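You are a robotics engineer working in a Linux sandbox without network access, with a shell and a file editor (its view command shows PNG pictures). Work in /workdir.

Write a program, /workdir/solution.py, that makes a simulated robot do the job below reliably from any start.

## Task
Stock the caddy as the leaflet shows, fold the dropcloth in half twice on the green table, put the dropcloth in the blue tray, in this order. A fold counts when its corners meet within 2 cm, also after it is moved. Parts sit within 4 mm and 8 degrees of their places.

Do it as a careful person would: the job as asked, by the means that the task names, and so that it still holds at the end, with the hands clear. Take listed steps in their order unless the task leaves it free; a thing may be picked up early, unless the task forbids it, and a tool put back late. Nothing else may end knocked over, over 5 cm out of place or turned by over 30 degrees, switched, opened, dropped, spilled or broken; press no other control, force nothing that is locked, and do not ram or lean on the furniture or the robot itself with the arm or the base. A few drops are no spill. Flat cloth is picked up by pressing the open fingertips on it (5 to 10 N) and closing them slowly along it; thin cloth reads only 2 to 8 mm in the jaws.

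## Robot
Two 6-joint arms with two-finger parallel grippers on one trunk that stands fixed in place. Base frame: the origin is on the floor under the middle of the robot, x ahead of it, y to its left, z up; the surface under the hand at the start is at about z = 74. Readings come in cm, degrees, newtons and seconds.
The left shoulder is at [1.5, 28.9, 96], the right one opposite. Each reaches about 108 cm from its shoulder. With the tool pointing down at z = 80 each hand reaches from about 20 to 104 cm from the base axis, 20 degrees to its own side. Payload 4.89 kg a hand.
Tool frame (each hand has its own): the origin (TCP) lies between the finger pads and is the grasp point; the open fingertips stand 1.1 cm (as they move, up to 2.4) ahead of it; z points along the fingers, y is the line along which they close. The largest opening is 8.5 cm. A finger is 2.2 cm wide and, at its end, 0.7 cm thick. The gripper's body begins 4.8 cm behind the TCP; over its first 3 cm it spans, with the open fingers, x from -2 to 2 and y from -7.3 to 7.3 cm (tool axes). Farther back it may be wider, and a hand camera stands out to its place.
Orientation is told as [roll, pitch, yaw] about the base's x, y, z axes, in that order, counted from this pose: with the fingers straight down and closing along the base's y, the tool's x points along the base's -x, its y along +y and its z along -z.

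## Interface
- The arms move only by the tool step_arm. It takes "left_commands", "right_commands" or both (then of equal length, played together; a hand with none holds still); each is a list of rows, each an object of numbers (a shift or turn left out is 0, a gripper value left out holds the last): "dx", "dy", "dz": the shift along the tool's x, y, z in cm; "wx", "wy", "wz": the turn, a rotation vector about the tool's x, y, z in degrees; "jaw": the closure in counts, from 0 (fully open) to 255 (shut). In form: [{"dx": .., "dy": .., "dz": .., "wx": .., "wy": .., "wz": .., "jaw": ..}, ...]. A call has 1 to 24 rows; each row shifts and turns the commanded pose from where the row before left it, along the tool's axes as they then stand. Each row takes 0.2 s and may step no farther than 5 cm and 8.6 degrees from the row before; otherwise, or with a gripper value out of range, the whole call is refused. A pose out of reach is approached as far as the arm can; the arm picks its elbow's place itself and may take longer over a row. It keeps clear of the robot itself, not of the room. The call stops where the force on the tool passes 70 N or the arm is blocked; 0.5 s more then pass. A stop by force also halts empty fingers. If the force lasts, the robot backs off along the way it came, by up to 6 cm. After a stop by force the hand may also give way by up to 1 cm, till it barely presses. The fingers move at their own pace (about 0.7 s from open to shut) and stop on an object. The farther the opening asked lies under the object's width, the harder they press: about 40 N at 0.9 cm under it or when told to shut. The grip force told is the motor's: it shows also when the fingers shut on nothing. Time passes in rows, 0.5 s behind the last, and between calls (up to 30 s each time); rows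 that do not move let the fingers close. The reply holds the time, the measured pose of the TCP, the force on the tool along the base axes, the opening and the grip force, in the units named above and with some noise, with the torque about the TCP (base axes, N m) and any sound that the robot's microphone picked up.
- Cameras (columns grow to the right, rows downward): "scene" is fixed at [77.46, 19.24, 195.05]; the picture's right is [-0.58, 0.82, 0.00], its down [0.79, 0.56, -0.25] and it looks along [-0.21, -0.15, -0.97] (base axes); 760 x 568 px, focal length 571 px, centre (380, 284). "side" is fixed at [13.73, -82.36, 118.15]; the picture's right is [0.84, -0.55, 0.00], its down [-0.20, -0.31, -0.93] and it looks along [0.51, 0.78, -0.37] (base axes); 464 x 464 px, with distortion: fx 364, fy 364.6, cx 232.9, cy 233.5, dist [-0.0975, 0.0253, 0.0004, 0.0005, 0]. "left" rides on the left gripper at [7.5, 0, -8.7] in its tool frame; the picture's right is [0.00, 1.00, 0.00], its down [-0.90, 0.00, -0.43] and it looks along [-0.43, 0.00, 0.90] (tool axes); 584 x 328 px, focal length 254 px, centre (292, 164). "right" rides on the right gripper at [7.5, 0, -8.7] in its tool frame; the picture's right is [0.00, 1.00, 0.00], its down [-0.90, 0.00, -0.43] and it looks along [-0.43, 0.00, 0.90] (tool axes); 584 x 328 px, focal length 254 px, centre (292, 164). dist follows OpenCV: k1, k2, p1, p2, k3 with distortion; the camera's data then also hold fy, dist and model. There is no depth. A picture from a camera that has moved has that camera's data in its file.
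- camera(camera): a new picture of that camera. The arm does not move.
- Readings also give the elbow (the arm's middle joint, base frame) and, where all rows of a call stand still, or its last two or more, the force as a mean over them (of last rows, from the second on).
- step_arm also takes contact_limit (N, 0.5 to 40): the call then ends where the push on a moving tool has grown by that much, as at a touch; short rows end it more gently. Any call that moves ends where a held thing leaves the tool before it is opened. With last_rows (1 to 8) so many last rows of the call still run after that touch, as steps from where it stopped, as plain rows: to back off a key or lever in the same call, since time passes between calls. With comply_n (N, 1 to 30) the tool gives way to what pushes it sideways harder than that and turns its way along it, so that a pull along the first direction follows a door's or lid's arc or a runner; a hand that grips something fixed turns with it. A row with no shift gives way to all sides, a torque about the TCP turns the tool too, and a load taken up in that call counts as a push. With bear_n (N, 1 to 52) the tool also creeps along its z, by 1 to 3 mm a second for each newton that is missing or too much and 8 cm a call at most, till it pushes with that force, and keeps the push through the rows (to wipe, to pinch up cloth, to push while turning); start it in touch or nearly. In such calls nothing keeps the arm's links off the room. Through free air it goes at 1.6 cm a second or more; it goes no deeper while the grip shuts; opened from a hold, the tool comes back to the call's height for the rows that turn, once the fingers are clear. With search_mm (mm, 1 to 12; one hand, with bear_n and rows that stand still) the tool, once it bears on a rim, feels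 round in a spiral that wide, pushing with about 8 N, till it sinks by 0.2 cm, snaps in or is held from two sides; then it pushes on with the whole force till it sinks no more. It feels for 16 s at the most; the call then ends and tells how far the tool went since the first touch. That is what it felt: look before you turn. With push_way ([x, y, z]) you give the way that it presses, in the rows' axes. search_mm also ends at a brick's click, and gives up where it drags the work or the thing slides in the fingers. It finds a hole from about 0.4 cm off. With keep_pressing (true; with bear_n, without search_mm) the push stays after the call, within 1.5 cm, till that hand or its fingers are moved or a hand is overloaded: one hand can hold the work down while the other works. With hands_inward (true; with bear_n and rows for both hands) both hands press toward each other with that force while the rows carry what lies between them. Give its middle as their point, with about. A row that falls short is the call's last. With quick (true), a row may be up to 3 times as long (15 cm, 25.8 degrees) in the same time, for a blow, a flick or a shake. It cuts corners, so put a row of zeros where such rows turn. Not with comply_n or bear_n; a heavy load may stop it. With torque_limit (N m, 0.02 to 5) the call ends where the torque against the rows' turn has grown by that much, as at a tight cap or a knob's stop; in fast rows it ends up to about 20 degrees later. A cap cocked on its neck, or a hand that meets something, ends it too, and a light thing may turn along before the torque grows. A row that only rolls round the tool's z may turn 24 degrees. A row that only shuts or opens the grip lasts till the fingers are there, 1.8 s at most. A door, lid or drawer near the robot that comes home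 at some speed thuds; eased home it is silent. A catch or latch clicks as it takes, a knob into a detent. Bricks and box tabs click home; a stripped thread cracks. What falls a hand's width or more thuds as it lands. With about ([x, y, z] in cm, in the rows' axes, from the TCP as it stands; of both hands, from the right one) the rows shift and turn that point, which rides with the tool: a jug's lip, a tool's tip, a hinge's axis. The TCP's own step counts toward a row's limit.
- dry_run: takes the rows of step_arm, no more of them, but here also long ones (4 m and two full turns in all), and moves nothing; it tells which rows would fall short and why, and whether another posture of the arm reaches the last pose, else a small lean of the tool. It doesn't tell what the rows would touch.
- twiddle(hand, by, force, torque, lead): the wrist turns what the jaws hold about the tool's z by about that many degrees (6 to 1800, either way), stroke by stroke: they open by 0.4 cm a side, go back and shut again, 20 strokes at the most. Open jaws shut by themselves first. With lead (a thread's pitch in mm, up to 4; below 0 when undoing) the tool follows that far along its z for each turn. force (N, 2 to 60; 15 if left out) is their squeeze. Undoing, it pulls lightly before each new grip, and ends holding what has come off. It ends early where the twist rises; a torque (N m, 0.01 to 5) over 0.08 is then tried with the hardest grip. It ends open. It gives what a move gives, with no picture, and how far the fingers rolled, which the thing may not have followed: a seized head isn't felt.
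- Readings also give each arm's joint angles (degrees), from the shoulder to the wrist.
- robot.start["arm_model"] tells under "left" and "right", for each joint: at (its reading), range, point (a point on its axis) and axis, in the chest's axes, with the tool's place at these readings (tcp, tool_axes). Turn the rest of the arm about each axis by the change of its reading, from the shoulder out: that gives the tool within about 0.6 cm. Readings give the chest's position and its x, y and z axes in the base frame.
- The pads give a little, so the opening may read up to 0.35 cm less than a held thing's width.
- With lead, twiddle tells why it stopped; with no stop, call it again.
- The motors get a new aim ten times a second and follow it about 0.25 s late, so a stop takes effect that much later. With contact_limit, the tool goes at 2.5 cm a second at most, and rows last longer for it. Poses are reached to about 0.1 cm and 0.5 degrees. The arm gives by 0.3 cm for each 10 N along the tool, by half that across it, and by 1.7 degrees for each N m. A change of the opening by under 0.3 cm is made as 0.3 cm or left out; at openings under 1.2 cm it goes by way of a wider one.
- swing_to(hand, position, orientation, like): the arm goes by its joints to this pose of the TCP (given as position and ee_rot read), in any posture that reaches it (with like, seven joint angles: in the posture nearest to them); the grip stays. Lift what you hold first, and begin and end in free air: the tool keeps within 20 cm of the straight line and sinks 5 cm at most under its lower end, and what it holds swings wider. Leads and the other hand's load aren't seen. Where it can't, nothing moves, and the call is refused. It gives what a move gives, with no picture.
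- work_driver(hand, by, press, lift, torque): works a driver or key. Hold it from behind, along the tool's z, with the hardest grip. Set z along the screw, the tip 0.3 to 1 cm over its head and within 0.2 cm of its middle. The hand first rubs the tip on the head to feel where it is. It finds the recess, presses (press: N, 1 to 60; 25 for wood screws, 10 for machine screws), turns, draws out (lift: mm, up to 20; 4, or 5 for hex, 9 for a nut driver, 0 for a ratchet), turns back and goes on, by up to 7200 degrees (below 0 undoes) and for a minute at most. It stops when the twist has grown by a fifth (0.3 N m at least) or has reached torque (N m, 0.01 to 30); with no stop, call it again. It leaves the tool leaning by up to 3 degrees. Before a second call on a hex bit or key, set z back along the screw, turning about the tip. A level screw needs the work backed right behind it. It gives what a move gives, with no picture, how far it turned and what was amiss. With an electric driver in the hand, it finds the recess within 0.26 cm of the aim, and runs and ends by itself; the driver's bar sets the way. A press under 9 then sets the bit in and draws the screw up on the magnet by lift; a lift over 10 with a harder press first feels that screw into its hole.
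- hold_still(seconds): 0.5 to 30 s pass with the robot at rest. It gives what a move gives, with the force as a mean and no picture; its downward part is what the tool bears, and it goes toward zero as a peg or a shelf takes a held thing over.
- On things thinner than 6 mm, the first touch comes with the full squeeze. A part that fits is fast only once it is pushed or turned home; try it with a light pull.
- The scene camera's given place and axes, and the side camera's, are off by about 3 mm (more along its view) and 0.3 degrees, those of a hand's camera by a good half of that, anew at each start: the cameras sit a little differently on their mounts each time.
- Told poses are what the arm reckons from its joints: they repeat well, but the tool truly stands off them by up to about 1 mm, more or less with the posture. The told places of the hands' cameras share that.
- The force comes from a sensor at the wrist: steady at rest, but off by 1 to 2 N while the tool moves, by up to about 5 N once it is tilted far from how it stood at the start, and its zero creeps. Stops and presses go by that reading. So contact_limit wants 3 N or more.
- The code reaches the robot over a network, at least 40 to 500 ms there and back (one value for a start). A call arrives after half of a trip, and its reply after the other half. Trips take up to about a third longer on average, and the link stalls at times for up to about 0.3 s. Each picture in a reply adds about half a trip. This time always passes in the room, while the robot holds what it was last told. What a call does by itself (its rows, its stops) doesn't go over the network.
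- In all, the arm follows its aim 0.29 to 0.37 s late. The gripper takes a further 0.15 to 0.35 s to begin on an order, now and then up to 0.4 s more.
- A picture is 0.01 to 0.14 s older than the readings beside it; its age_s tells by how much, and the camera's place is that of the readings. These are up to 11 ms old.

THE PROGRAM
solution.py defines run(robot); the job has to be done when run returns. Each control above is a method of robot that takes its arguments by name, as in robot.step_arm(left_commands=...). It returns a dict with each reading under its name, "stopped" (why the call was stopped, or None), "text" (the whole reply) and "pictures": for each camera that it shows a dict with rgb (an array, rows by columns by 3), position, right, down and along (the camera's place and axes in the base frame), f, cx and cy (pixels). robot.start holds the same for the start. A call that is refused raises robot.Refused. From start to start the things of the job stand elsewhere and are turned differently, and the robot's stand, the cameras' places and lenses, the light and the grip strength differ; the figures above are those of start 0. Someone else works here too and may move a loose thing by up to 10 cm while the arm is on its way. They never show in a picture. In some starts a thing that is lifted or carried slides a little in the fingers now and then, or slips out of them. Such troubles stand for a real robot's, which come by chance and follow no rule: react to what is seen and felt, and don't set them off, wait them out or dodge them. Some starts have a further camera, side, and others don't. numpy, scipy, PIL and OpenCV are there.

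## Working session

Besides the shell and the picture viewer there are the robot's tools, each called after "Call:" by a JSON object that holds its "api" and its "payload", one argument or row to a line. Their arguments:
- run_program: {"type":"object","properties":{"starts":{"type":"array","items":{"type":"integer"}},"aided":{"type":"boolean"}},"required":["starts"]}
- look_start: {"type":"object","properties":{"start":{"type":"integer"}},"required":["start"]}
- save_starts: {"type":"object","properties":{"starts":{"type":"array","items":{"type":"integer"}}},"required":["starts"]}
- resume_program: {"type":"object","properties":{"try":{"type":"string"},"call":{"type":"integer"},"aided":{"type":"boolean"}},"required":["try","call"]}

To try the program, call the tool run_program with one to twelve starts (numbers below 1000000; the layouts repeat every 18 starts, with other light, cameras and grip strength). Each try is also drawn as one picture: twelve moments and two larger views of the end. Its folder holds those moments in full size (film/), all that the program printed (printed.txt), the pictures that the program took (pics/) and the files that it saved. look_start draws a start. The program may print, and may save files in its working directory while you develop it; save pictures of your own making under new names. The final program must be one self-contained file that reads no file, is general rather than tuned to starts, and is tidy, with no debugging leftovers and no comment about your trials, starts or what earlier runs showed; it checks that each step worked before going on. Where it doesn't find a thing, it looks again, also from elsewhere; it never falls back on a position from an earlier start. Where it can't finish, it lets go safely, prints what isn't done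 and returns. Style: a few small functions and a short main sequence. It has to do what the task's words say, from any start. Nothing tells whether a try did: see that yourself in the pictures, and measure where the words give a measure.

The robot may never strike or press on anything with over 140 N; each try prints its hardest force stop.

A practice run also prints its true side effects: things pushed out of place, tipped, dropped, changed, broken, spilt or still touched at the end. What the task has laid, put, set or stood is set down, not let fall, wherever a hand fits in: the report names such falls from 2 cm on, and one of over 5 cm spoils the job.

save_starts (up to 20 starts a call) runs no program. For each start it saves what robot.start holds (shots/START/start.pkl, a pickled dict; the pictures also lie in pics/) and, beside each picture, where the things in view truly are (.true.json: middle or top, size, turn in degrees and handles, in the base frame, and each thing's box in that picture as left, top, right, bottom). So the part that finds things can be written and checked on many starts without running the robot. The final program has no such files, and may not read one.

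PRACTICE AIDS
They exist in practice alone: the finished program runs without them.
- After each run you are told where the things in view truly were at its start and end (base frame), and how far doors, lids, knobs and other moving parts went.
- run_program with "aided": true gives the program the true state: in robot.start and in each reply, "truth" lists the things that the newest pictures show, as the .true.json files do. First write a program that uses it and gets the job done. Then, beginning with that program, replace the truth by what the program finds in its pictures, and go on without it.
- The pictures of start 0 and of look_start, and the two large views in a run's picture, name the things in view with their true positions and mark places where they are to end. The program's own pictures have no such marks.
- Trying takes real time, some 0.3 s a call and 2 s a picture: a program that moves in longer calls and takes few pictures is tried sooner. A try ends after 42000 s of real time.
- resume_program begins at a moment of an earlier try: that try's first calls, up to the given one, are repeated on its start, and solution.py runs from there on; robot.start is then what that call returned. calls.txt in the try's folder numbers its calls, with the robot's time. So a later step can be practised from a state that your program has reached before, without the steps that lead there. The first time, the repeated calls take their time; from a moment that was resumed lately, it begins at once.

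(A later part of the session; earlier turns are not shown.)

```bash
cd /workdir && cat src/p5_sheet.py && cat src/p9_main.py && cat x2.py xc.py build.py
```

```text
# ---------------------------------------------------------------- seeing the cloth and the tray

CELL = 0.2
CLOTH_LENGTH, CLOTH_WIDTH = 50.0, 35.0
Tip = namedtuple("Tip", "xy inward quality flaw")
Sheet = namedtuple("Sheet", "outline area middle tips whole")


def corners_of(solid):
    half = solid.half + solid.radius
    return np.array([placed(vec(half * signs, z), solid.xy + ((z - solid.bottom) * solid.lean, 0), solid.yaw)
                     for signs in product((-1, 1), repeat=2) for z in (solid.bottom, solid.top)])


def warmth(picture, points):
    """How orange the picture is at these points, and how red."""
    colours = sample(cv2.GaussianBlur(picture.rgb, (0, 0), 0.8), picture.pixels(points))
    return tint(colours)[..., :2] @ (1, -0.5), colours[..., 0]


def cloth_evidence(picture, grid):
    """Positive where the picture shows cloth, negative where it shows something else, NaN where it shows nothing."""
    warm, red = warmth(picture, grid)
    seen = picture.shows(grid) & (red > 22)
    plain = seen & (red < 245) & (warm > -0.25)
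    if plain.sum() < 500:
        return np.full(warm.shape, np.nan)
    limit = np.percentile(warm[plain], 12) + 0.19
    if (plain & (warm > limit)).sum() > 200:
        limit = np.median(warm[plain & (warm > limit)]) - 0.09
    return np.where(seen, np.where(red < 245, warm - limit, 0.1), np.nan)


def largest_patch(mask, grid):
    """The outline of the largest patch of a mask on a level grid, in even steps of CELL; None if there is none."""
    disc = cv2.getStructuringElement(cv2.MORPH_ELLIPSE, (5, 5))
    mask = cv2.morphologyEx(mask.astype(np.uint8), cv2.MORPH_OPEN, np.ones((3, 3), np.uint8))
    contours = cv2.findContours(cv2.morphologyEx(mask, cv2.MORPH_CLOSE, disc), cv2.RETR_EXTERNAL, cv2.CHAIN_APPROX_NONE)[0]
    contour = max(contours, key=cv2.contourArea, default=None)
    if contour is None or cv2.contourArea(contour) * CELL ** 2 < 25:
        return None
    points = grid[contour[:, 0, 1], contour[:, 0, 0], :2]
    points = sum(np.roll(points, k, 0) for k in (-1, 0, 1)) / 3
    along = np.cumsum(norm(points - np.roll(points, 1, 0)))
    steps = np.arange(0, along[-1], CELL)
    return np.stack([np.interp(steps, along, values, period=along[-1]) for values in points.T], -1)


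def fit_corner(outline, index):
    """Where the straight legs on both sides of an outline's point cross, and how far they are from a flat corner."""
    legs = [outline[(index + side * np.arange(7, 40)) % len(outline)] for side in (-1, 1)]
    normals = np.array([np.linalg.svd(leg - leg.mean(0))[2][1] for leg in legs])
    levels = [leg @ normal for leg, normal in zip(legs, normals)]
    crossing = np.linalg.lstsq(normals, np.mean(levels, axis=1))[0]
    return crossing, max(np.ptp(levels, axis=1).max() / 2, norm(outline - crossing).min() - 0.2, 3 * abs(normals[0] @ normals[1]))


def find_tips(outline):
    """The points where an outline comes to a tip; the quality tells how much each is like a true corner."""
    def legs(length):
        return [(np.roll(outline, side * round(length / CELL), 0) - outline) @ (1, 1j) for side in (-1, 1)]

    def angles(length):
        ahead, behind = legs(length)
        return np.degrees(np.angle(behind / ahead)) % 360

    blunt = angles(1.6) + angles(3.5)
    likeness = np.mean([np.exp(-((angles(length) - 93) / 22) ** 2) for length in (1.6, 3.5, 7, 12)], axis=0)
    halfway = np.degrees(np.angle(legs(5)[0])) + angles(5) / 2
    tips = []
    for index in np.argsort(blunt)[:(blunt < 290).sum()]:
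        if all(norm(outline[index] - tip.xy) > 4 for tip in tips):
            corner, flaw = fit_corner(outline, index)
            tips.append(Tip(corner if flaw < 0.6 else outline[index], toward(halfway[index]), likeness[index], flaw))
    return tips


def see_cloth(pictures, bench):
    """The cloth's outline on the table, or None."""
    grid = level_grid(bench.corner + (33.5, 66), (33, 38), TABLE + 0.2, CELL)
    for picture in pictures:
        for solid in bench.furniture()[1:] + [bench.stocked_caddy()]:
            picture.hide(corners_of(solid._replace(radius=0.7)))
    evidence = np.fmin.reduce([cloth_evidence(picture, grid) for picture in pictures])
    outline = largest_patch(evidence > 0, grid)
    if outline is None:
        return None
    shape = cv2.moments(outline.astype(np.float32))
    unseen = cv2.dilate(np.isnan(evidence).astype(np.uint8), np.ones((5, 5), np.uint8))
    hidden = unseen[tuple(np.round((outline - grid[0, 0, :2]) / CELL).astype(int).T)].sum() * CELL
    return Sheet(outline, shape["m00"], vec(shape["m10"], shape["m01"]) / shape["m00"], find_tips(outline), hidden < 4)


def see_tray(pictures, bench):
    """The blue tray as far as it is seen, with its long side along its own x; None if it is not seen."""
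    grid = level_grid(bench.corner + (35, 100), (40, 35), TABLE + 4, CELL)
    blue = [np.where(picture.shows(grid), warmth(picture, grid)[0], np.nan) for picture in pictures]
    outline = largest_patch(np.fmax.reduce(blue) < -0.3, grid)
    if outline is None:
        return None
    middle, size, yaw = cv2.minAreaRect(outline.astype(np.float32))
    return Solid(vec(*middle), wrap(yaw + 90 * (size[1] > size[0]), 180), np.sort(size)[::-1] / 2 - 2, 2, TABLE, TABLE + 4)


def fit_rectangle(outline):
    """The corners, anticlockwise, of the four straight edges that best follow an outline, and its worst misfit."""
    corners = cv2.boxPoints(cv2.minAreaRect(outline.astype(np.float32))).astype(float)
    for _ in range(2):
        sides = np.roll(corners, -1, 0) - corners
        offsets = (outline[:, None] - corners) @ (1, 1j) / (unit(sides) @ (1, 1j))
        nearest, lines = np.abs(offsets.imag).argmin(1), []
        for k in range(4):
            points = outline[nearest == k].astype(np.float32)
            if len(points) < 10:
                return corners, 99.0
            dx, dy, x, y = cv2.fitLine(points, cv2.DIST_HUBER, 0.3, 0.01, 0.01)[:, 0]
            lines.append((-dy, dx, dy * x - dx * y))
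        crossings = np.cross(np.roll(lines, 1, 0), lines)
        corners = crossings[:, :2] / crossings[:, 2:]
    return corners, max(np.abs(offsets.imag).min(1).max(), 0.7 * norm(outline[:, None] - corners).min(0).max())

# ---------------------------------------------------------------- the job

def run(robot):
    arms = Arms(robot)
    arms.move(LEFT, Pose(vec(45, 45, 108), tool_axes()))
    bench = study_bench(arms)
    stock_caddy(arms, bench)
import traceback
def guarded(name,f,*a):
    try: return f(*a) or True
    except Exception as e:
        note('EXC',name,traceback.format_exc()); _bi.print('EXC',name,str(e)[:70]); return False
def run(robot):
    arms=begin(robot); k=layout_of(arms)
    V.update(spread_h=(2.2,1.2,3)[k%3],spread_tilt=(0,25)[k//3%2],spread_w=(4,3.5)[k//6%2])
    V.update(w1=(3.5,3,4)[k//2%3],tilt=(0,35)[k%2],land=(1.5,0.8,2.2)[k//4%3],stroke=(0,0,0,3)[k%4] if k%2 else (0,3)[k//2%2])
    V.update([dict(w2=4,w3=5),dict(w2=5,w3=6.5,force2=10),dict(w2=4.5,tail2=-0.3,w3=6,tail3=-0.3)][(k+k//3)%3])
    note('V',k,V)
    arms.move(LEFT, Pose(vec(45, 45, 108), tool_axes()))
    bench=guarded('study',study_bench,arms)
    if not bench: return
    guarded('stock',stock_caddy,arms,bench); note('STOCKED',[p.seated for p in bench.parts])
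    if not guarded('tray',find_tray,arms,bench): return
    if not guarded('fold1',fold_once,arms,bench): return
    note('DONE1')
    for attempt in range(2):
        if guarded('fold2',lambda:fold_across(arms,bench,look_at_cloth(arms,bench))): break
        guarded('put',let_go_of_cloth,arms,HANDS)
    note('DONE2')
    for attempt in range(2):
        if guarded('carry',lambda:carry_to_tray(arms,bench,look_at_cloth(arms,bench))): break
        guarded('put',let_go_of_cloth,arms,[LEFT])
    guarded('end',look_down,arms,{LEFT:bench.tray.xy},35); truth(arms,'END')
KEYS=[[68.7, 32.1], [57.9, 36.1], [46.9, 33.7], [40.5, 24.3], [55.1, 27.3], [47.2, 24.0], [66.5, 20.8], [53.8, 24.7], [61.6, 25.0], [60.2, 24.1], [58.3, 16.8], [51.7, 30.9], [59.6, 11.7], [43.9, 8.2], [53.5, 22.3], [51.4, 10.1], [61.6, 23.8], [53.0, 20.1]]
def layout_of(arms):
    c=truth_cloth(arms); return int(norm(np.array(KEYS)-c[3][:2]).argmin())
def truth_cloth(arms):
    T=arms.robot.start.get('truth',[])+arms.robot.camera(camera='scene')['truth']
    return [t for t in T if t['name']=='dropcloth'][0]['own_corners']
def begin(robot):
    if 'left_position' not in robot.start: robot.start=robot.hold_still(seconds=0.5)
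    return Arms(robot)
def truth(arms,tag=''):
    for k in range(2):
        for t in getattr(arms,'truth',None) or []:
            if t['name']=='dropcloth':
                c=np.array(t['own_corners']); note('CLOTH',tag,c.tolist(),t['lies_open'],t['top_z'],'sides',norm(c-np.roll(c,-1,0)),'diag',norm(c[:2]-c[2:])); return c
        if not k: arms.truth=arms.robot.camera(camera='scene').get('truth')
def aided_bench(arms):
    T=arms.robot.start.get('truth',[])+arms.robot.camera(camera='scene')['truth']
    for t in T:
        if t['name']=='paint caddy': cx,cy=t['centre'][:2]; break
        if t['name']=='green table': cx,cy=vec(*t['top'][:2])-(21.5,43); break
    return Bench(vec(cx,cy,0),vec(cx-13.4,cy-19.9),vec(cx+35.8,cy+3),[])
def clear_parts(arms,bench):
    arms.move(LEFT, Pose(vec(45, 45, 108), tool_axes()))
    arms.view(RIGHT,vec(bench.caddy[:2]+(15,12),TABLE+42),0,10,1.5)
    shapes={'sanding':BLOCK,'painter':TAPE,'wall':BOTTLE,'mini':SLEEVE,'sage':POT,'brick':POT,'slate':POT,'trim':POT}
    for _ in range(9):
        T=[t for t in arms.truth if t['name'].split()[0] in shapes and t['centre'][2]>74 and t['centre'][1]>bench.caddy[1]+6 and t['centre'][0]<bench.shelf[0]-1.5 and t['centre'][0]>bench.caddy[0]-10]
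        if not T: break
        t=max(T,key=lambda t:t['centre'][1]); s=shapes[t['name'].split()[0]]
        p=vec(*t['centre'][:2],TABLE+s.height-s.depth+2.3)-((0,4.38,0) if s is TAPE else 0); A=tool_axes(wrap(t['yaw']+90,180) if s is BLOCK else 0)
        try:
            arms.move(RIGHT,Pose(vec(p[:2],92),A),Pose(p,A),width=s.width+2,step=(4.8,3)); arms.grip([RIGHT],s.width-0.8)
            arms.follow({RIGHT:[Pose(vec(p[:2],98),A),Pose(vec(bench.caddy[0]+12,bench.corner[1]-12,98),A)]},step=4.8); arms.grip([RIGHT],8)
        except Setback as e: note('clear',e); rise(arms,RIGHT)
        arms.view(RIGHT,vec(bench.caddy[:2]+(15,12),TABLE+42),0,10,1.5)
def tr(arms,tag=''):
    arms.truth=arms.robot.camera(camera='scene').get('truth'); return truth(arms,tag)
import sys,glob,re
src=''.join(open(f).read() for f in sorted(glob.glob('/workdir/src/p*.py')))
if 'final' in sys.argv: src=re.sub(r'^ *note\(.*\n','',src,flags=re.M)
else:
    src+=open('/workdir/dev.py').read()
    for f in sys.argv[1:]: src+='\n'+open(f).read()
open('/workdir/solution.py','w').write(src); compile(src,'s','exec'); print(src.count('\n'),'lines')
```

```bash
cd /workdir && cat src/p4_stock.py && cat dev.py
```

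```text
# ---------------------------------------------------------------- stocking the caddy

CARRY = TABLE + 14
Grasp = namedtuple("Grasp", "tool hover over exit")


class Part:
    """A part, its seat in the caddy's frame, and the height at which it meets that seat."""

    def __init__(self, name, shape, colour, seat, rim, rivals=()):
        self.name, self.shape, self.tint, self.rivals = name, shape, colour, rivals
        self.seat, self.rim = vec(*seat), rim
        self.pose, self.held, self.seated = None, None, False


def leaflet_parts(patches):
    """The parts in the leaflet's order; each pot belongs in the well behind the patch of its colour."""
    white = patches[norm(patches[:, :2]).argmin()]
    return [Part("sanding block", BLOCK, white + (0.03, -0.02, -1.1), SLOT, CADDY_TOP),
            Part("tape roll", TAPE, white + (-0.49, 0.49, -0.4), HUB, TABLE + 2.4),
            Part("filler bottle", BOTTLE, white + (0.62, -0.85, -0.7), HUB, TABLE + 2.4),
            *(Part("roller sleeve", SLEEVE, white + (0.03, -0.58, -0.4), peg, TABLE + 6) for peg in PEGS),
            *(Part("sample pot", POT, patch, (WELL_X, y), CADDY_TOP, patches) for patch, y in zip(patches, WELLS_Y))]


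def solid_of(shape, pose):
    radius = shape.radius + 0.07 * (shape is POT)
    return Solid(pose.place[:2], heading(pose.axes[:, 0]), vec(*shape.half), radius,
                 pose.place[2], pose.place[2] + shape.height)


class Bench:
    """Where the caddy, the parts and the furniture were last seen."""

    def __init__(self, caddy, corner, shelf, parts):
        self.caddy, self.corner, self.shelf, self.parts, self.tray = caddy, corner, shelf, parts, None

    def in_caddy(self, xy, z):
        return Pose(placed(vec(*xy, z), self.caddy[:2], self.caddy[2]), spin(self.caddy[2]))

    def caddy_solids(self):
        blocks = [((0, 0), (9.2, 13), 0, CADDY_FLOOR), ((-5.4, 0), (3.8, 13), 0, CADDY_TOP),
                  (SLOT, (5.2, 1.9), 0, CADDY_TOP), *((peg, (0, 0), 0.35, TABLE + 6) for peg in PEGS)]
        return [Solid(self.in_caddy(xy, 0).place[:2], self.caddy[2], vec(*half), radius, TABLE, top)
                for xy, half, radius, top in blocks]

    def stocked_caddy(self):
        return Solid(self.caddy[:2], self.caddy[2], vec(9.2, 13), 0, TABLE, CADDY_FLOOR + 10)

    def part_solids(self, without=None):
        poses = [(part, self.in_caddy(part.seat, CADDY_FLOOR) if part.seated else part.pose) for part in self.parts]
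        return [solid_of(part.shape, pose) for part, pose in poses if pose and part is not without]

    def furniture(self):
        """The table, and the leaflet's stand with its shelf, legs and sloping board."""
        return [Solid(self.corner + (35, 63), 0, vec(35, 63), 0, 0, TABLE),
                Solid(self.shelf + (10, 0), 0, vec(10, 22.4), 0, SHELF_TOP - 1.8, SHELF_TOP),
                Solid(self.shelf + (12.5, 0), 0, vec(10, 20), 0, TABLE, SHELF_TOP),
                Solid(self.shelf + (11, 0), 0, vec(10, 21.5), 0, SHELF_TOP, SHELF_TOP + 27, 0.72)]

    def solids(self, without=None):
        return self.furniture() + self.caddy_solids() + self.part_solids(without)


def survey_views(arms, caddy):
    """Pictures that together cover the table around the caddy."""
    rise(arms, RIGHT)
    eyes = ((2, 4, 38, 18), (4, 25, 40, 15), (18, 22, 40, 10), (18, 4, 40, 10), (22, -9, 35, 12))
    return [arms.view(RIGHT, vec(caddy[:2] + (x, y), TABLE + z), 0, pitch, 1.5) for x, y, z, pitch in eyes]


def rise(arms, hand, height=CARRY + 4.5):
    if arms.aim[hand].place[2] < height - 0.5:
        arms.move(hand, at_height(arms.aim[hand], height), step=3)


def study_bench(arms):
    """Find the caddy, calibrate the right camera on it, then find the furniture and the parts."""
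    for eye in ((42, -35), (58, -35), (45, -10), (35, -55), (45, 15)):
        first = arms.view(RIGHT, vec(*eye, TABLE + 48), width=1.5)
        caddy = find_caddy([first], vec(*eye) + (8, 0), (28, 32))
        if caddy is not None:
            break
    else:
        raise Setback("the caddy was not found")
    views = ((-3, -4, 30, 70, 15), (-3, 4, 30, -70, 15), (-5, 0, 34, 0, 20))
    close = [arms.view(RIGHT, vec(caddy[:2] + (x, y), TABLE + z), yaw, pitch) for x, y, z, yaw, pitch in views]
    wide = survey_views(arms, caddy)
    caddy, arms.camera_error[RIGHT] = calibrate([first, wide[0], *close], caddy)
    pictures = [picture.correct(arms.camera_error[RIGHT]) for picture in [first, *close, *wide]]
    bench = Bench(caddy, *find_furniture(pictures, caddy), leaflet_parts(patch_tints(close[-1], caddy)))
    note("bench", bench.caddy, bench.corner - caddy[:2], bench.shelf - caddy[:2])
    find_parts(pictures, bench)
    return bench


def find_parts(pictures, bench):
    """Note where each part that is not yet seated stands."""
    low, high = bench.corner - 1, vec(bench.shelf[0] + 2, bench.caddy[1] + 45)
    for part in bench.parts:
        part.pose = None
    for part in bench.parts:
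        if not part.seated:
            others = bench.part_solids()
            found = find_standing(pictures, part, (low + high) / 2, (high - low) / 2, 0.2)
            part.pose = next((pose for pose in found if gap(pose.place + (0, 0, 2), others) > 1), None)


def survey(arms, bench):
    pictures = survey_views(arms, bench.caddy)
    locate_caddy(pictures[0], bench, bench.part_solids())
    find_parts(pictures, bench)


def locate_caddy(picture, bench, solids):
    caddy, quality = fit_caddy([picture], bench.caddy, solids)
    note("caddy", caddy, quality)
    if quality < 0.6:
        caddy = find_caddy([picture], bench.caddy[:2], (13, 13))
    if caddy is None:
        raise Setback("the caddy is not where it was")
    bench.caddy = caddy


def locate_part(arms, part):
    """Measure a part from close above."""
    if part.pose is None:
        raise Setback("it was not found")
    rise(arms, RIGHT)
    picture = arms.view(RIGHT, vec(part.pose.place[:2] - (8, 0), TABLE + 26.5), 0, 0, part.shape.width + 1.4)
    found = find_standing([picture], part, part.pose.place[:2], (1.5, 1.5), 0.1)
    if not found:
        raise Setback("it is no longer where it was")
    part.pose = found[0]


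def grasp_poses(shape, pose):
    """Tool poses that would hold a standing part, each with a cost for being awkward."""
    yaws, offsets, rolls = range(-120, 121, 15), (0,), (0,)
    if shape is BLOCK:
        yaws = [wrap(heading(pose.axes[:, 0]) + flip) for flip in (0, 180)]
        offsets, rolls = (0, -1.5, 1.5, -3, 3, -3.8, 3.8), (0, -7, 7)
    sides = (-4.38, 4.38) if shape is TAPE else (0,)
    pitches = (0, -15, 15, -30, 30, -45, 45, -60, 60)
    for yaw, pitch, roll, offset, side, share in product(yaws, pitches, rolls, offsets, sides, (1, 0.7)):
        axes = tool_axes(yaw, pitch, roll)
        pad = pose.place + placed(vec(offset, side, shape.height - shape.depth * share + 1), (0, 0), yaw)
        cost = abs(yaw) / 400 + abs(offset) / 15 + abs(pitch) / 50 + 0.5 * bool(pitch or roll) + 0.7 * (1 - share)
        yield cost, Pose(pad - axes[:, 2] * (fingertip(shape.width) - 1), axes)


def check_grasp(bench, part, tool):
    """The way to and from a grasp, and the least room that the hand and the part have on it."""
    shape, solids = part.shape, bench.solids(part)
    hand = spread_out(tool, hand_points(shape.width + 1.4))
    body = hand[(hand - tool.place) @ tool.axes[:, 2] < -5]
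    back = -6 * tool.axes[:, 2]
    over = back + (0, 0, max(0, CARRY - hand[:, 2].min() - back[2]))
    room = min(gap(hand + vec(0, 0, 0), solids).min(), gap(body, [solid_of(shape, part.pose)]).min(),
               *(gap(hand + back + (over - back) * share, solids).min() for share in (0, 0.3, 0.6)))
    rim = spread_out(part.pose, shape.top[:, 0])
    overlap = rim[:, 0].max() - bench.shelf[0] + 1.2 if rim[:, 1].min() < bench.shelf[1] + 23.5 else 0
    exits = [vec(0, 0, 0.4)]
    if overlap > 0:
        exits = [vec(-overlap, overlap * slant, 0.4) for slant in (0, -0.6, 0.6, -1.2, 1.2, -2, 2)]
    both = np.concatenate([hand, rim])
    rooms = [min(gap(both + way + (0, 0, lift), solids).min() for lift in (0, 3, 6)) for way in exits]
    best = int(np.argmax(np.minimum(rooms, 0.8)))
    return min(room, rooms[best]), Grasp(tool, shifted(tool, back), shifted(tool, over), exits[best])


def plan_grasp(arms, bench, part):
    """The least awkward grasp that has room and is in reach, or None."""
    rated = []
    for cost, tool in sorted(grasp_poses(part.shape, part.pose), key=lambda entry: entry[0]):
        if len(rated) > 6 and max(entry[0] for entry in rated) > 1.1 - cost:
            break
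        room, grasp = check_grasp(bench, part, tool)
        if room > 0.25:
            rated.append((min(room, 1.1) - cost, room, grasp))
    for _, room, grasp in sorted(rated, key=lambda entry: -entry[0])[:25]:
        if arms.reaches({RIGHT: [grasp.over, grasp.hover, grasp.tool, shifted(grasp.tool, grasp.exit + (0, 0, CARRY - TABLE))]}):
            note("grasp", part.name, room, grasp.tool.place, grasp.tool.axes[:, 2], heading(-grasp.tool.axes[:, 0]), grasp.exit)
            return grasp
    return None


def holds(arms, part):
    return abs(arms.width(RIGHT) - part.shape.width) < 0.4 and arms.squeeze(RIGHT) > 4


def pick_up(arms, part, grasp):
    """Take a part and lift it over the others; its pose in the tool frame goes into part.held."""
    shape = part.shape
    arms.move(RIGHT, grasp.over, width=shape.width + 1.4)
    if arms.feel(RIGHT, grasp.hover, grasp.tool):
        guesses = [shifted(part.pose, vec(shift, 0)) for shift in around(0.4)]
        pose, quality = best_fit([arms.look(RIGHT)], shape, guesses, STANDING)
        note("before closing", pose.place - part.pose.place, quality)
        if quality > FAIR_FIT - 0.1 and norm(pose.place - part.pose.place) < 0.6:
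            arms.grip([RIGHT], shape.width - (0.4 if shape is TAPE else 0.7))
    if not holds(arms, part):
        arms.grip([RIGHT], shape.width + 1.4)
        arms.move(RIGHT, grasp.hover, grasp.over, step=1.5)
        raise Setback("the fingers did not get hold of it")
    part.held, part.pose = relative(grasp.tool, part.pose), None
    out = shifted(grasp.tool, grasp.exit)
    up = shifted(out, (0, 0, CARRY - TABLE - grasp.exit[2]))
    arms.move(RIGHT, out, out, up, up, step=(0.8, 1, 3, 1))


def carrying(held, pose):
    """The tool pose that brings a held part to this pose."""
    return compose(pose, relative(held, Pose(np.zeros(3), np.eye(3))))


def plan_release(arms, bench, part, spot, turns):
    """Of the part's possible turns at a spot, the one that leaves the hand most room; None if there is none."""
    hand, solids, rated = hand_points(part.shape.width + 0.8), bench.solids(part), []
    for angle in turns:
        tool = carrying(part.held, Pose(spot.place, spot.axes @ spin(angle)))
        room = gap(spread_out(tool, hand), solids).min()
        if room > 0.05:
            rated.append((min(room, 0.7) - abs(wrap(heading(tool.axes[:, 1]) - 90)) / 100, angle, tool))
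    for _, angle, tool in sorted(rated, key=lambda entry: -entry[0])[:12]:
        if arms.reaches({RIGHT: [shifted(tool, (0, 0, CARRY - spot.place[2])), tool]}):
            return angle
    return None


def measure_held(arms, bench, part):
    """Measure the part in the fingers and the caddy under it in one picture."""
    if not holds(arms, part):
        raise Setback("it slipped out of the fingers")
    picture = arms.look(RIGHT)
    held, quality = find_in_hand(picture, part.shape, part.held)
    note("held", held.place - part.held.place, turn_between(part.held.axes, held.axes), quality)
    if quality > FAIR_FIT:
        part.held = held
    locate_caddy(picture, bench, bench.part_solids() + [solid_of(part.shape, compose(picture.tool, part.held))])


def insert(arms, bench, part):
    """Lower the held part into its seat; tells whether it went in."""
    turns = (0, 180) if part.shape is BLOCK else range(0, 360, 5)
    angle = plan_release(arms, bench, part, bench.in_caddy(part.seat, CADDY_FLOOR), turns)
    if angle is None:
        return False

    def tool(xy, z):
        spot = bench.in_caddy(xy, z)
        return carrying(part.held, Pose(spot.place, spot.axes @ spin(angle)))

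    for shift in [vec(0, 0), *around(0.14)[:5]]:
        arms.move(RIGHT, tool((WELL_X, part.seat[1]), CARRY), step=4)
        measure_held(arms, bench, part)
        above, start = tool(part.seat + shift, CARRY), tool(part.seat + shift, part.rim + 0.7)
        arms.move(RIGHT, above, above, start, step=2.5)
        error = vec((compose(arms.pose(RIGHT), part.held).place - compose(start, part.held).place)[:2], 0)
        end = shifted(tool(part.seat + shift, CADDY_FLOOR - 0.7), -error)
        arms.feel(RIGHT, shifted(start, -error), end, limit=5, step=0.3)
        foot = compose(arms.pose(RIGHT), part.held).place[2]
        note("insert", part.name, shift, error, foot)
        if holds(arms, part) and foot < (part.rim + 0.35 if part.shape is TAPE else CADDY_FLOOR + 0.8):
            return True
        arms.move(RIGHT, above, above, step=2)
    return False


def let_go(arms, part):
    arms.grip([RIGHT], part.shape.width + 0.8)
    part.held = None
    clear = shifted(arms.aim[RIGHT], -6 * arms.aim[RIGHT].axes[:, 2])
    arms.move(RIGHT, clear, at_height(clear, max(clear.place[2], CARRY + 4.5)), step=(2, 3))


def set_aside(arms, bench, part):
    """Stand the held part on the roomiest free spot of the table."""
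    spots = level_grid(bench.caddy[:2] + (13, 12), (14, 18), TABLE + 2, 2).reshape(-1, 3)
    shelf = Solid(bench.shelf + (7, 0), 0, vec(10, 24), 0, TABLE, SHELF_TOP)
    cloth_side = Solid(bench.caddy[:2] + (0, 56), 0, vec(60, 30), 0, TABLE, SHELF_TOP)
    room = gap(spots, bench.caddy_solids()[1:] + bench.part_solids(part) + [shelf, cloth_side]
               + [bench.caddy_solids()[0]._replace(top=SHELF_TOP)])
    for index in np.argsort(-room)[:6]:
        spot = Pose(vec(spots[index, :2], TABLE), np.eye(3))
        angle = plan_release(arms, bench, part, spot, (0, 180) if part.shape is BLOCK else range(0, 360, 15))
        if angle is not None:
            down = carrying(part.held, Pose(spot.place, spin(angle)))
            above = shifted(down, (0, 0, CARRY - TABLE))
            arms.move(RIGHT, at_height(arms.aim[RIGHT], max(arms.aim[RIGHT].place[2], above.place[2])), above, above,
                      shifted(down, (0, 0, 2.5)), step=3)
            arms.feel(RIGHT, shifted(down, (0, 0, -0.3)), limit=4, step=0.3)
            part.pose = Pose(spot.place, spin(angle))
            return let_go(arms, part)
    raise Unfinished(f"there is no room to put the {part.name} down")


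def is_seated(pictures, bench, part):
    seat = bench.in_caddy(part.seat, CADDY_FLOOR)
    pose, quality = fit_part(pictures, part.shape, seat, (0.3, 0.3, 0.2, 1, 1, 2), bench.part_solids(part))
    note("seated?", part.name, pose.place - seat.place, quality)
    return quality > 0.42 and norm(pose.place - seat.place) < 0.7


def make_room(arms, bench, part):
    """Move the nearest loose neighbour of a part out of the way."""
    others = [other for other in bench.parts if other.pose and other is not part]
    for other in sorted(others, key=lambda other: norm(other.pose.place - part.pose.place))[:2]:
        locate_part(arms, other)
        grasp = plan_grasp(arms, bench, other)
        if grasp:
            pick_up(arms, other, grasp)
            return set_aside(arms, bench, other)
    raise Setback("there is no room to take hold of it")


def advance(arms, bench, part):
    """Bring a part into its seat, or at least a step nearer to that."""
    locate_part(arms, part)
    grasp = plan_grasp(arms, bench, part)
    if grasp is None:
        return make_room(arms, bench, part)
    pick_up(arms, part, grasp)
    if grasp.tool.axes[2, 2] > -0.999 or not insert(arms, bench, part):
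        return set_aside(arms, bench, part)
    let_go(arms, part)
    part.seated = is_seated([arms.look(RIGHT)], bench, part)


def recover(arms, bench):
    """After a setback: put down what is held and look the table over again."""
    for part in bench.parts:
        if part.held and holds(arms, part):
            set_aside(arms, bench, part)
        part.held = None
    survey(arms, bench)


def stock_caddy(arms, bench):
    for part in bench.parts:
        for _ in range(7):
            try:
                advance(arms, bench, part)
            except Setback as setback:
                print(f"{part.name}: {setback}")
                recover(arms, bench)
            if part.seated:
                break
        else:
            raise Unfinished(f"the {part.name} is not in the caddy")


# dev hooks
import pickle as _pk, time as _tm, sys as _sys, builtins as _bi
np.set_printoptions(precision=2,suppress=True,linewidth=200)
_LOG=open('log.txt','w',buffering=1); _T0=_tm.time(); _N=[0]
def _f(x):
    if isinstance(x,(float,np.floating)): return f'{x:.2f}'
    if isinstance(x,(list,tuple)): return '('+' '.join(map(_f,x))+')'
    return str(x)
def _who():
    f=_sys._getframe(2); n=[]
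    while f and len(n)<2:
        c=f.f_code.co_name
        if c not in('send','follow','go','move','feel','grip','look','view','_look','<listcomp>','rise'): n.append(c)
        f=f.f_back
    return n[0]
def note(*a):
    if isinstance(a[0],dict) and 'stopped' in a[0]:
        r=a[0]
        for h in a[1]: _bi.print('  >',_who(),h[0],len(a[1][h]),r[h+'_position'],r[h+'_ee_rot'],'F',r[h+'_ft_force'],'w',r[h+'_grip_width'],r[h+'_grip_force'],'t',r['time_s'],round(_tm.time()-_T0),(r['stopped'] or '')[:110],file=_LOG)
    else: _bi.print(*map(_f,a),file=_LOG)
def print(*a): _bi.print(*a); note('PRINT',*a)
def _look(self,hand):
    r=self.robot.camera(camera=hand); d=r['pictures'][hand]; _N[0]+=1; tag=_who(); self.truth=r.get('truth')
    _pk.dump(dict(pic=d,truth=r.get('truth'),tcp=tuple(self.pose(hand)),w=self.width(hand),tag=tag,hand=hand,err=self.camera_error[hand]),open(f'snap{_N[0]:03d}_{tag}.pkl','wb'))
    note('  snap',_N[0],tag,hand[0])
    return Picture(d,self.pose(hand),self.width(hand)).correct(self.camera_error[hand])
Arms.look=_look
_reaches=Arms.reaches
def _r(self,ways):
    ok=_reaches(self,ways)
    if not ok: note('  unreachable',[(h[0],[p.place for p in w]) for h,w in ways.items()])
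    return ok
Arms.reaches=_r
```

```bash
cd /workdir && cat t18.py dv.py ds.py t17.py t19.py; cat old_p6_v2.py | sed -n 1,400p | grep -n "def " 
```

```text
exec(open('dv.py').read())
import sys,re
LAY=pickle.load(open('layouts.pkl','rb'))
def states(s,run):
    b=bench_at(*LAY[s%18][0][:2]); out=[]; cur=[]
    log=open(f'runs/{run}_start{s}/log.txt').read().split('\n')
    files={int(re.search(r'snap(\d+)',f).group(1)):f for f in glob.glob(f'runs/{run}_start{s}/snap*.pkl')}
    for l in log:
        if l.startswith('  snap') and 'look_down' in l: cur.append(int(l.split()[1]))
        elif l.startswith('tray'): cur=[]
        elif l.startswith('sheet'): out.append([cur,[]]); cur=[]
        elif l.startswith(('SPREAD','FOLD1')) and out: out[-1][1]=[vec(*map(float,m.split())) for m in re.findall(r'\[([^\]]*)\]',l)][:2]
    return b,[([pickle.load(open(files[k],'rb')) for k in ks],m) for ks,m in out]
if __name__=='__main__':
    rows=[]; n=7
    for s in map(int,sys.argv[2:]):
        b,St=states(s,sys.argv[1]); ims=[]
        for ds,marks in St[:n]:
            pics=[P(d) for d in ds]; sh=see_cloth(pics,b); c=[t for d in ds for t in thing(d,'dropcloth')]
            ims.append(show_sheet(pics,b,sh,c[0]['own_corners'] if c else None,half=(27,32),cell=0.25,marks=marks))
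        ims+=[ims[0]*0]*(n-len(ims)); rows.append(np.hstack(ims))
    cv2.imwrite('v/a.png',np.vstack(rows))
import glob
def note(*a): pass
for f in sorted(glob.glob('/workdir/src/p[1-8]*.py')): exec(compile(open(f).read(),f,'exec'))
from ds import *
from mont import mont
import time
np.set_printoptions(precision=2,suppress=True,linewidth=200)
def P(d,err=None): return Picture(d['pic'],Pose(*d['tcp']),d['w']).correct(d.get('err',np.zeros(6)) if err is None else err)
def draw(pic,edges,solids=(),gain=1,s=2,col=(0,0,255),im=None):
    if im is None: im=cv2.resize((np.clip(pic.rgb[:,:,::-1]*gain/255,0,1)**0.7*255).astype(np.uint8),None,fx=s,fy=s,interpolation=cv2.INTER_CUBIC)
    for u,v in pic.pixels(edges[pic.shows(edges[:,0],solids),0]): cv2.circle(im,(int(u*s*16-8),int(v*s*16-8)),10,col,-1,cv2.LINE_AA,4)
    return im
def bench_at(cx,cy): return Bench(vec(cx,cy,0),vec(cx-13.4,cy-19.9),vec(cx+35.8,cy+3),[])
def show_sheet(pics,bench,sheet=None,c=None,half=(30,36),cell=0.15,marks=()):
    grid=level_grid(bench.corner+(30,62),half,TABLE+0.2,cell)
    acc=np.zeros(grid.shape); n=np.zeros(grid.shape[:2])
    for p in pics:
        s=p.shows(grid); acc+=p.colours(grid)*s[...,None]; n+=s
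    im=np.ascontiguousarray((acc/np.maximum(n,1)[...,None]).astype(np.uint8)[:,:,::-1])
    px=lambda xy:tuple(int(v) for v in ((xy[:2]-grid[0,0,:2])/cell)[::-1])
    if sheet:
        for q in sheet.outline[::3]: cv2.circle(im,px(q),0,(0,0,255))
        for t in sheet.tips: cv2.line(im,px(t.xy),px(t.xy+3*t.inward),(255,0,0),1); cv2.putText(im,'%d'%(t.quality*100),px(t.xy-2*t.inward),0,0.4,(0,255,255))
        cv2.putText(im,'%d %s'%(sheet.area,sheet.whole),(4,14),0,0.45,(255,255,255))
    if c is not None:
        for k,q in enumerate(c): cv2.circle(im,px(vec(*q)),3,(255,0,255),1)
    for q in marks: cv2.circle(im,px(vec(*q)),6,(0,255,0),2)
    return im
import pickle,glob,numpy as np,cv2
def snaps(start,tag='',run='007'):
    out=[]
    for f in sorted(glob.glob(f'runs/{run}_start{start}/snap*_{tag}*.pkl')):
        d=pickle.load(open(f,'rb')); d['file']=f; p=d['pic']
        d['pic']={k:(np.array(v,float) if isinstance(v,(list,tuple)) else v) for k,v in p.items()}; out.append(d)
    return out
def bgr(d): return np.ascontiguousarray(d['pic']['rgb'][:,:,::-1])
def thing(d,n): return [t for t in d['truth'] if t['name'].startswith(n)]
exec(open('dv.py').read())
import sys
def truth(*a): return np.array([[40,-13,74],[40,22,74],[60,0,90],[60,10,90.]])
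tr=truth
def note(*a):
    if isinstance(a[0],str): print(*a)
class Fake:
    class Refused(Exception): pass
    def __init__(s):
        s.P={LEFT:Pose(vec(45,25,115),tool_axes()),RIGHT:Pose(vec(45,-10,115),tool_axes())}; s.w={LEFT:8.5,RIGHT:8.5}; s.start=s.read(); s.log=[]
    def read(s):
        r={'stopped':None}
        for h,p in s.P.items():
            r[h+'_position']=p.place; r[h+'_ee_rot']=Rotation.from_matrix(p.axes@np.diag([-1.,1,-1])).as_euler('xyz',degrees=True); r[h+'_ft_force']=[0,0,max(0,33*(74-p.place[2]-p.axes[2,2]*fingertip(s.w[h])))]; r[h+'_grip_width']=max(s.w[h],0.3); r[h+'_grip_force']=30
        return r
    def dry_run(s,**k): return {'text':'ok'}
    def camera(s,camera): return {'pictures':{camera:S[0]['pic']}}
    def step_arm(s,**k):
        for h in HANDS:
            for row in k.get(h+'_commands',[]):
                d=vec(*[row.get(n,0) for n in('dx','dy','dz')]); w=vec(*[row.get(n,0) for n in('wx','wy','wz')]); assert norm(d)<5 and norm(w)<8.6
                s.P[h]=compose(s.P[h],Pose(d,turn(w)))
                if 'jaw' in row: s.w[h]=8.52-0.0334*row['jaw']
            assert len(k.get(h+'_commands',[]))<=24
        r=s.read(); print('   ',*[(np.round(spread_out(s.P[h],vec(0,0,fingertip(s.w[h])))-(0,0,74),1).tolist(),np.round(r[h+'_ee_rot']).astype(int).tolist()) for h in HANDS if h+'_commands' in k],round(s.w[LEFT],1),*[x for x in k if 'comm' not in x]); return r
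S=snaps(25,'',run='011'); b=bench_at(39,-33); b.tray=see_tray([P(S[0])],b); print(b.tray,lane(b))
sh=see_cloth([P(S[0])],b)
def rect(x0,x1,y0,y1):
    o=np.concatenate([np.linspace(a,c,int(norm(vec(*a)-c)/0.2),endpoint=False) for a,c in (((x0,y0),(x1,y0)),((x1,y0),(x1,y1)),((x1,y1),(x0,y1)),((x0,y1),(x0,y0)))]); return Sheet(o,(x1-x0)*(y1-y0),o.mean(0),find_tips(o),True)
if __name__=='__main__':
    arms=Arms(Fake()); spread(arms,b,sh,[])
    r=rect(28,66,-13,22); print(r.tips)
    arms=Arms(Fake()); V['tilt']=35; fold_lengthwise(arms,b,first_feasible(arms,b,first_fold_plans(b,r)))
    arms=Arms(Fake()); V['tail2']=-0.3; fold_across(arms,b,rect(40,65,-13,22))
    find_tray=lambda *a:0
    arms=Arms(Fake()); carry_to_tray(arms,b,rect(40,65,4,22))
exec(open('dv.py').read())
import sys,re
run,s=sys.argv[1:3]; tags=sys.argv[3].split(','); lo,hi=map(int,sys.argv[4:6])
ims=[]
for f in sorted(glob.glob(f'runs/{run}_start{s}/snap*.pkl')):
    d=pickle.load(open(f,'rb')); n=int(re.search(r'snap(\d+)',f).group(1))
    if d['tag'] in tags and lo<=n<=hi:
        im=np.ascontiguousarray(d['pic']['rgb'][:,:,::-1]); p=P(d)
        im=cv2.resize(im[90:328,172:412],None,fx=1.5,fy=1.5,interpolation=cv2.INTER_CUBIC)
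        for t in thing(d,'dropcloth'):
            for q in t['own_corners']:
                r=relative(Pose(*d['tcp']),Pose(vec(*q),np.eye(3))).place
                if norm(r)<12:
                    u,v=p.pixels(np.array([q]))[0]; cv2.circle(im,(int((u-172)*1.5),int((v-90)*1.5)),5,(255,0,255),1); cv2.putText(im,'%.1f %.1f %.1f'%tuple(r),(4,34),0,0.5,(0,255,255))
        cv2.putText(im,'%d %s %s w%.2f'%(n,d['tag'],d['hand'][0],d['w']),(4,14),0,0.5,(255,255,255)); ims.append(im)
n=4
while len(ims)%n: ims.append(ims[0]*0)
cv2.imwrite('v/a.png',np.vstack([np.hstack(ims[i:i+n]) for i in range(0,len(ims),n)]))
12:def work_centre(bench):
18:def first_in_reach(arms, plans):
26:def look_down(arms, targets, height):
38:def look_at_cloth(arms, bench):
53:def fingertips_at(xy, height, axes, opening=0.0):
58:def closing_axes(direction, near, pitch=0):
63:def approach(pinch):
68:def gathered(pinch):
73:def finger_rows(pinch, widths):
79:def take_hold(arms, pinches):
96:def let_go_of_cloth(arms, hands, opening=4.0):
101:def choose_tips(sheet):
103:    def promise(pair):
111:def plan_spread(arms, sheet):
130:def held_apart(yaws, centre, distance, height, lean):
136:def in_turn(*stages):
140:def spread(arms, bench, sheet):
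171:def put_down(arms):
179:def is_flat(sheet):
183:def spread_flat(arms, bench):
196:def fold_way(pinch, end, axes):
205:def fold(arms, sheet, direction):
244:def carry_to_tray(arms, bench, sheet):
```

```bash
cd /workdir && sed -n 95,200p old_p6_v2.py; grep -h "CLOTH\|SPREAD\|TAUT\|PINCH\|sheet" runs/012_start19/log.txt | cut -c1-260 | head -50
```

```text
def let_go_of_cloth(arms, hands, opening=4.0):
    arms.grip(hands, opening)
    arms.go({hand: [shifted(arms.aim[hand], (0, 0, 4)), shifted(arms.aim[hand], (0, 0, 14))] for hand in hands}, step=(1.5, 4))


def choose_tips(sheet):
    """The two tips, left and right, most likely to be the ends of one of the cloth's edges."""
    def promise(pair):
        distance = norm(pair[0].xy - pair[1].xy)
        return pair[0].quality + pair[1].quality + 1.5 * np.exp(-((distance - 37) / 11) ** 2) - 9 * (distance < 19)

    pairs = [(a, b) for a, b in product(sheet.tips, repeat=2) if a.xy[1] > b.xy[1]]
    return sorted(pairs, key=promise, reverse=True)


def plan_spread(arms, sheet):
    """Pinches at two tips, and the turn that brings the line between them parallel to the robot's front."""
    opening = V["spread_w"]
    for pair in choose_tips(sheet)[:4]:
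        for left, right in (pair, pair[::-1]):
            swing = wrap(90 - heading(left.xy - right.xy))
            for lean in (0, 20) if abs(swing) < 115 else ():
                pinches = {}
                for hand, tip in ((LEFT, left), (RIGHT, right)):
                    axes = closing_axes(tip.inward, -swing)
                    away = axes[:2, 0] @ unit(tip.xy - (0, SIDE[hand] * 42))
                    pinches[hand] = Pinch(tip.xy + tip.inward * (opening / 2 + 1.3), tip.inward,
                                          axes @ turn([0, lean * np.sign(away), 0]), opening)
                if arms.reaches({hand: approach(pinch) for hand, pinch in pinches.items()}):
                    note("SPREAD", left.xy, left.quality, right.xy, right.quality, swing, lean)
                    return pinches, swing
    raise Setback("no two tips of the cloth are in reach")


def held_apart(yaws, centre, distance, height, lean):
    """Poses of both hands, side by side, with their fingertips this far apart."""
    return {hand: fingertips_at(centre + (0, SIDE[hand] * distance / 2), height, turn([0, -lean, 0]) @ tool_axes(yaw))
            for hand, yaw in yaws.items()}


def in_turn(*stages):
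    return {hand: [stage[hand] for stage in stages] for hand in stages[0]}


def spread(arms, bench, sheet):
    """Lift the cloth by two tips, pull it taut and lay it down so that it trails behind the hands."""
    pinches, swing = plan_spread(arms, sheet)
    take_hold(arms, pinches)
    ends = [gathered(pinches[hand]) for hand in HANDS]
    middle, distance = np.mean(ends, axis=0), norm(ends[0] - ends[1]) - 1
    yaws = {hand: heading(pinch.axes[:, 1]) - 90 + swing for hand, pinch in pinches.items()}
    way = -np.sign((sheet.middle - middle) @ toward(-swing))
    centre = work_centre(bench)
    start = centre - (way * 17, 0)
    half_turned = {hand: Pose(vec(middle * 0.5 + centre * 0.5 + SIDE[hand] * distance / 2 * toward(90 - swing / 2), TABLE + 28),
                              tool_axes(yaws[hand] - swing / 2)) for hand in HANDS}
    lean = next(lean for lean in (0, 15, 30, 45) if lean == 45 or arms.reaches(in_turn(held_apart(yaws, start, distance, 42, lean))))
    arms.go(in_turn(half_turned, held_apart(yaws, start, distance, 42, lean)))
    arms.follow(in_turn(held_apart(yaws, start, 50, 42, lean)), step=0.3, contact_limit=3.5)
    distance = norm(arms.pose(LEFT).place - arms.pose(RIGHT).place) - 0.4
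    note("TAUT", distance, arms.width(LEFT), arms.width(RIGHT))
    tr(arms, "taut")
    if min(arms.width(hand) for hand in HANDS) < 0.06:
        raise Setback("the cloth slipped out of the fingers")
    span = np.clip(CLOTH_AREA / (distance + 7.5), 26, 40)
    first, last = centre - (way * (span / 2 + 1), 0), centre + (way * (span / 2 - 3.5), 0)
    lay = first_in_reach(arms, [in_turn(held_apart(yaws, first + (inset, 0), distance, span - 1.5, lean),
                                        held_apart(yaws, last - (way * 4, 0), distance, 3, end_lean),
                                        held_apart(yaws, last, distance, 0.8, end_lean))
                                for inset, end_lean in ((0, 0), (0, 15), (4, 0), (-4, 15), (-4, 30), (8, 0))])
    arms.go(lay, step=(3, 3, 1.5))
    for hand in HANDS: arms.look(hand)
    let_go_of_cloth(arms, HANDS)


def put_down(arms):
    """After a setback: lower whatever the hands hold to the table and let go of it."""
    holders = [hand for hand in HANDS if 0.06 <= arms.width(hand) < 1.2]
    if holders:
        arms.go({hand: [at_height(arms.aim[hand], min(TABLE + 8, arms.aim[hand].place[2]))] for hand in holders})
        let_go_of_cloth(arms, holders)


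def is_flat(sheet):
    return sheet.area > 0.9 * CLOTH_AREA and fit_rectangle(sheet.outline)[1] < 1.3


def spread_flat(arms, bench):
    for _ in range(6):
        sheet = look_at_cloth(arms, bench)
        if is_flat(sheet):
            return sheet
        try:
            spread(arms, bench, sheet)
        except Setback as setback:
            print(f"spreading the cloth: {setback}")
            put_down(arms)
    raise Unfinished("the cloth does not lie flat")


def fold_way(pinch, end, axes):
    """Poses that carry a pinched edge over to end without pulling at the half that stays."""
    start = gathered(pinch)
    length = norm(end - start)
    turned = lambda share: between(Pose(0, pinch.axes), Pose(0, axes), share).axes
sheet 298.01 True 3.17 (([67.78 10.05] 0.93) ([55.1 33.7] 0.72) ([68.27 33.44] 0.50) ([58.7  35.49] 0.49) ([55.9  25.06] 0.18) ([55.7  19.72] 0.02) ([58.63 11.57] 0.34))
CLOTH  ((56.70 23.70 74.10) (67.20 9.80 77.10) (59.60 19.90 81.20) (57.90 36.10 74.10)) 0.17 82.80 sides [17.68 13.29 17.77 12.46] diag [ 8.56 28.06] {}
SPREAD [55.1 33.7] 0.72 [67.78 10.05] 0.93 -28.20 0
PINCH ((l 0.35 42.70) (r 0.48 42.70))
CLOTH  ((56.50 23.90 74.10) (61.70 15.40 76.40) (58.90 20.10 79.80) (63.40 34.90 74.60)) 0.14 82.40 sides [10.23  6.44 16.32 12.99] diag [ 7.26 19.66] {}
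TAUT 31.55 0.35 0.48
CLOTH taut ((45.40 31.60 90.70) (44.00 2.20 116.20) (42.40 8.60 115.70) (47.10 37.20 114.60)) 0.23 120.40 sides [38.94  6.62 29.   24.61] diag [34.1  35.17] {}
sheet 915.76 True 5.33 (([74.76 37.5 ] 0.82) ([51.01 32.54] 0.83) ([78.95 -1.4 ] 0.74) ([88.3  11.01] 0.14))
CLOTH  ((50.90 32.70 74.10) (77.70 -1.80 75.30) (75.40 11.20 74.30) (77.90 35.80 74.10)) 0.51 79.40 sides [43.7  13.24 24.73 27.18] diag [32.6  37.62] {}
SPREAD [74.76 37.5 ] 0.82 [78.95 -1.4 ] 0.74 -6.15 0
PINCH ((l 0.35 42.30) (r 0.67 8.30))
CLOTH  ((49.00 32.60 74.10) (75.10 5.00 75.60) (75.20 12.30 74.70) (79.00 30.70 74.20)) 0.46 81.80 sides [38.02  7.36 18.79 30.06] diag [33.15 26.03] {}
TAUT 28.30 0.35 0.70
CLOTH taut ((39.30 31.90 92.00) (44.50 3.00 115.80) (44.20 12.30 116.40) (47.80 33.80 114.30)) 0.25 122.10 sides [37.8   9.32 21.9  23.94] diag [31.68 31.01] {}
sheet 962.35 True 3.66 (([49.8  30.94] 0.90) ([91.08  9.87] 0.58) ([82.79 34.51] 0.54) ([78.31 34.7 ] 0.04))
CLOTH  ((49.20 31.20 74.10) (78.30 1.70 74.10) (79.60 15.30 74.40) (80.20 34.60 74.20)) 0.53 79.50 sides [41.44 13.67 19.31 31.19] diag [34.31 32.95] {}
SPREAD [49.8  30.94] 0.90 [91.08  9.87] 0.58 -62.96 20
PINCH ((l 0.19 42.70) (r 0.29 42.70))
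CLOTH  ((55.00 26.90 74.10) (78.30 1.50 74.10) (78.90 16.50 75.00) (79.90 34.60 74.30)) 0.47 79.90 sides [34.47 15.04 18.14 26.06] diag [26.08 33.14] {}
TAUT 41.12 0.19 0.32
CLOTH taut ((79.90 40.50 113.70) (72.80 4.50 92.20) (81.90 2.90 114.60) (79.60 23.30 91.80)) 0.17 118.90 sides [42.53 24.23 30.68 27.85] diag [37.66 20.  ] {}
sheet 799.52 True 4.15 (([73.9  21.51] 0.96) ([67.63  3.3 ] 0.77) ([51.77 -5.5 ] 0.74) ([45.5   2.42] 0.23) ([46.7 40.4] 0.50) ([49.47 43.3 ] 0.31) ([46.69 -1.49] 0.32))
CLOTH  ((49.50 44.00 74.10) (66.50 4.10 74.10) (53.20 5.10 74.80) (73.80 21.40 74.30)) 0.45 78.50 sides [43.37 13.36 26.27 33.19] diag [39.08 18.78] {}
SPREAD [73.9  21.51] 0.96 [51.77 -5.5 ] 0.74 39.31 0
PINCH ((l 0.26 42.70) (r 0.35 42.60))
CLOTH  ((49.10 44.20 74.10) (66.50 4.10 74.10) (53.40 6.50 76.40) (66.20 21.50 74.50)) 0.42 80.50 sides [43.71 13.52 19.81 28.42] diag [38.01 17.41] {}
TAUT 27.68 0.26 0.35
CLOTH taut ((43.80 35.60 87.80) (41.40 -2.40 91.90) (45.30 9.30 116.40) (45.80 32.90 114.80)) 0.15 120.20 sides [38.3  27.43 23.66 27.21] diag [38.88 42.31] {}
sheet 1258.44 True 3.73 (([55.81 -6.26] 0.64) ([51.29 36.3 ] 0.84) ([76.89 -3.3 ] 0.14) ([83.7 31.5] 0.42) ([77.9  36.63] 0.12) ([81.87  0.41] 0.11))
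CLOTH  ((52.30 36.00 74.10) (54.80 -4.20 76.40) (77.30 10.60 74.60) (80.00 33.60 74.10)) 0.68 78.80 sides [40.34 26.99 23.16 27.8 ] diag [35.64 45.49] {}
SPREAD [51.29 36.3 ] 0.84 [55.81 -6.26] 0.64 -6.07 0
PINCH ((l 0.26 17.50) (r 0.48 42.80))
CLOTH  ((55.70 30.30 74.30) (58.50 1.40 76.80) (77.80 10.50 74.40) (79.90 33.60 74.10)) 0.61 80.10 sides [29.14 21.47 23.2  24.42] diag [29.67 38.76] {}
TAUT 35.07 0.26 0.48
CLOTH taut ((79.90 36.70 115.10) (76.50 2.50 115.90) (81.70 9.10 94.30) (78.20 39.60 92.40)) 0.20 120.50 sides [34.38 23.18 30.76 22.95] diag [34.61 43.95] {}
sheet 1415.53 True 3.34 (([77.37  0.04] 0.77) ([76.26 37.42] 0.49) ([44.51 -2.51] 0.75) ([48.04 40.04] 0.05))
CLOTH  ((48.00 38.20 74.20) (43.70 -0.80 75.70) (75.00 8.40 74.60) (72.00 39.10 74.10)) 0.78 78.30 sides [39.26 32.64 30.85 24.02] diag [40.21 48.94] {}
SPREAD [77.37  0.04] 0.77 [44.51 -2.51] 0.75 85.56 0
PINCH ((l 0.51 5.30) (r 0.32 42.70))
CLOTH  ((48.00 38.20 74.20) (47.80 4.00 74.60) (71.70 9.10 77.90) (72.00 39.10 74.10)) 0.72 79.40 sides [34.2  24.66 30.24 24.02] diag [37.71 42.64] {}
TAUT 24.73 0.45 0.32
CLOTH taut ((41.80 -0.80 78.70) (45.00 3.50 114.90) (42.20 33.10 118.10) (47.30 31.00 76.70)) 0.10 119.60 sides [36.59 29.9  41.77 32.33] diag [51.98 47.13] {}
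```

```bash
cd /workdir && python3 t18.py 012 18 19 20 21 22 24 25 2>&1 | tail -3; ls shots/0
```

```text
pics
start.pkl
```

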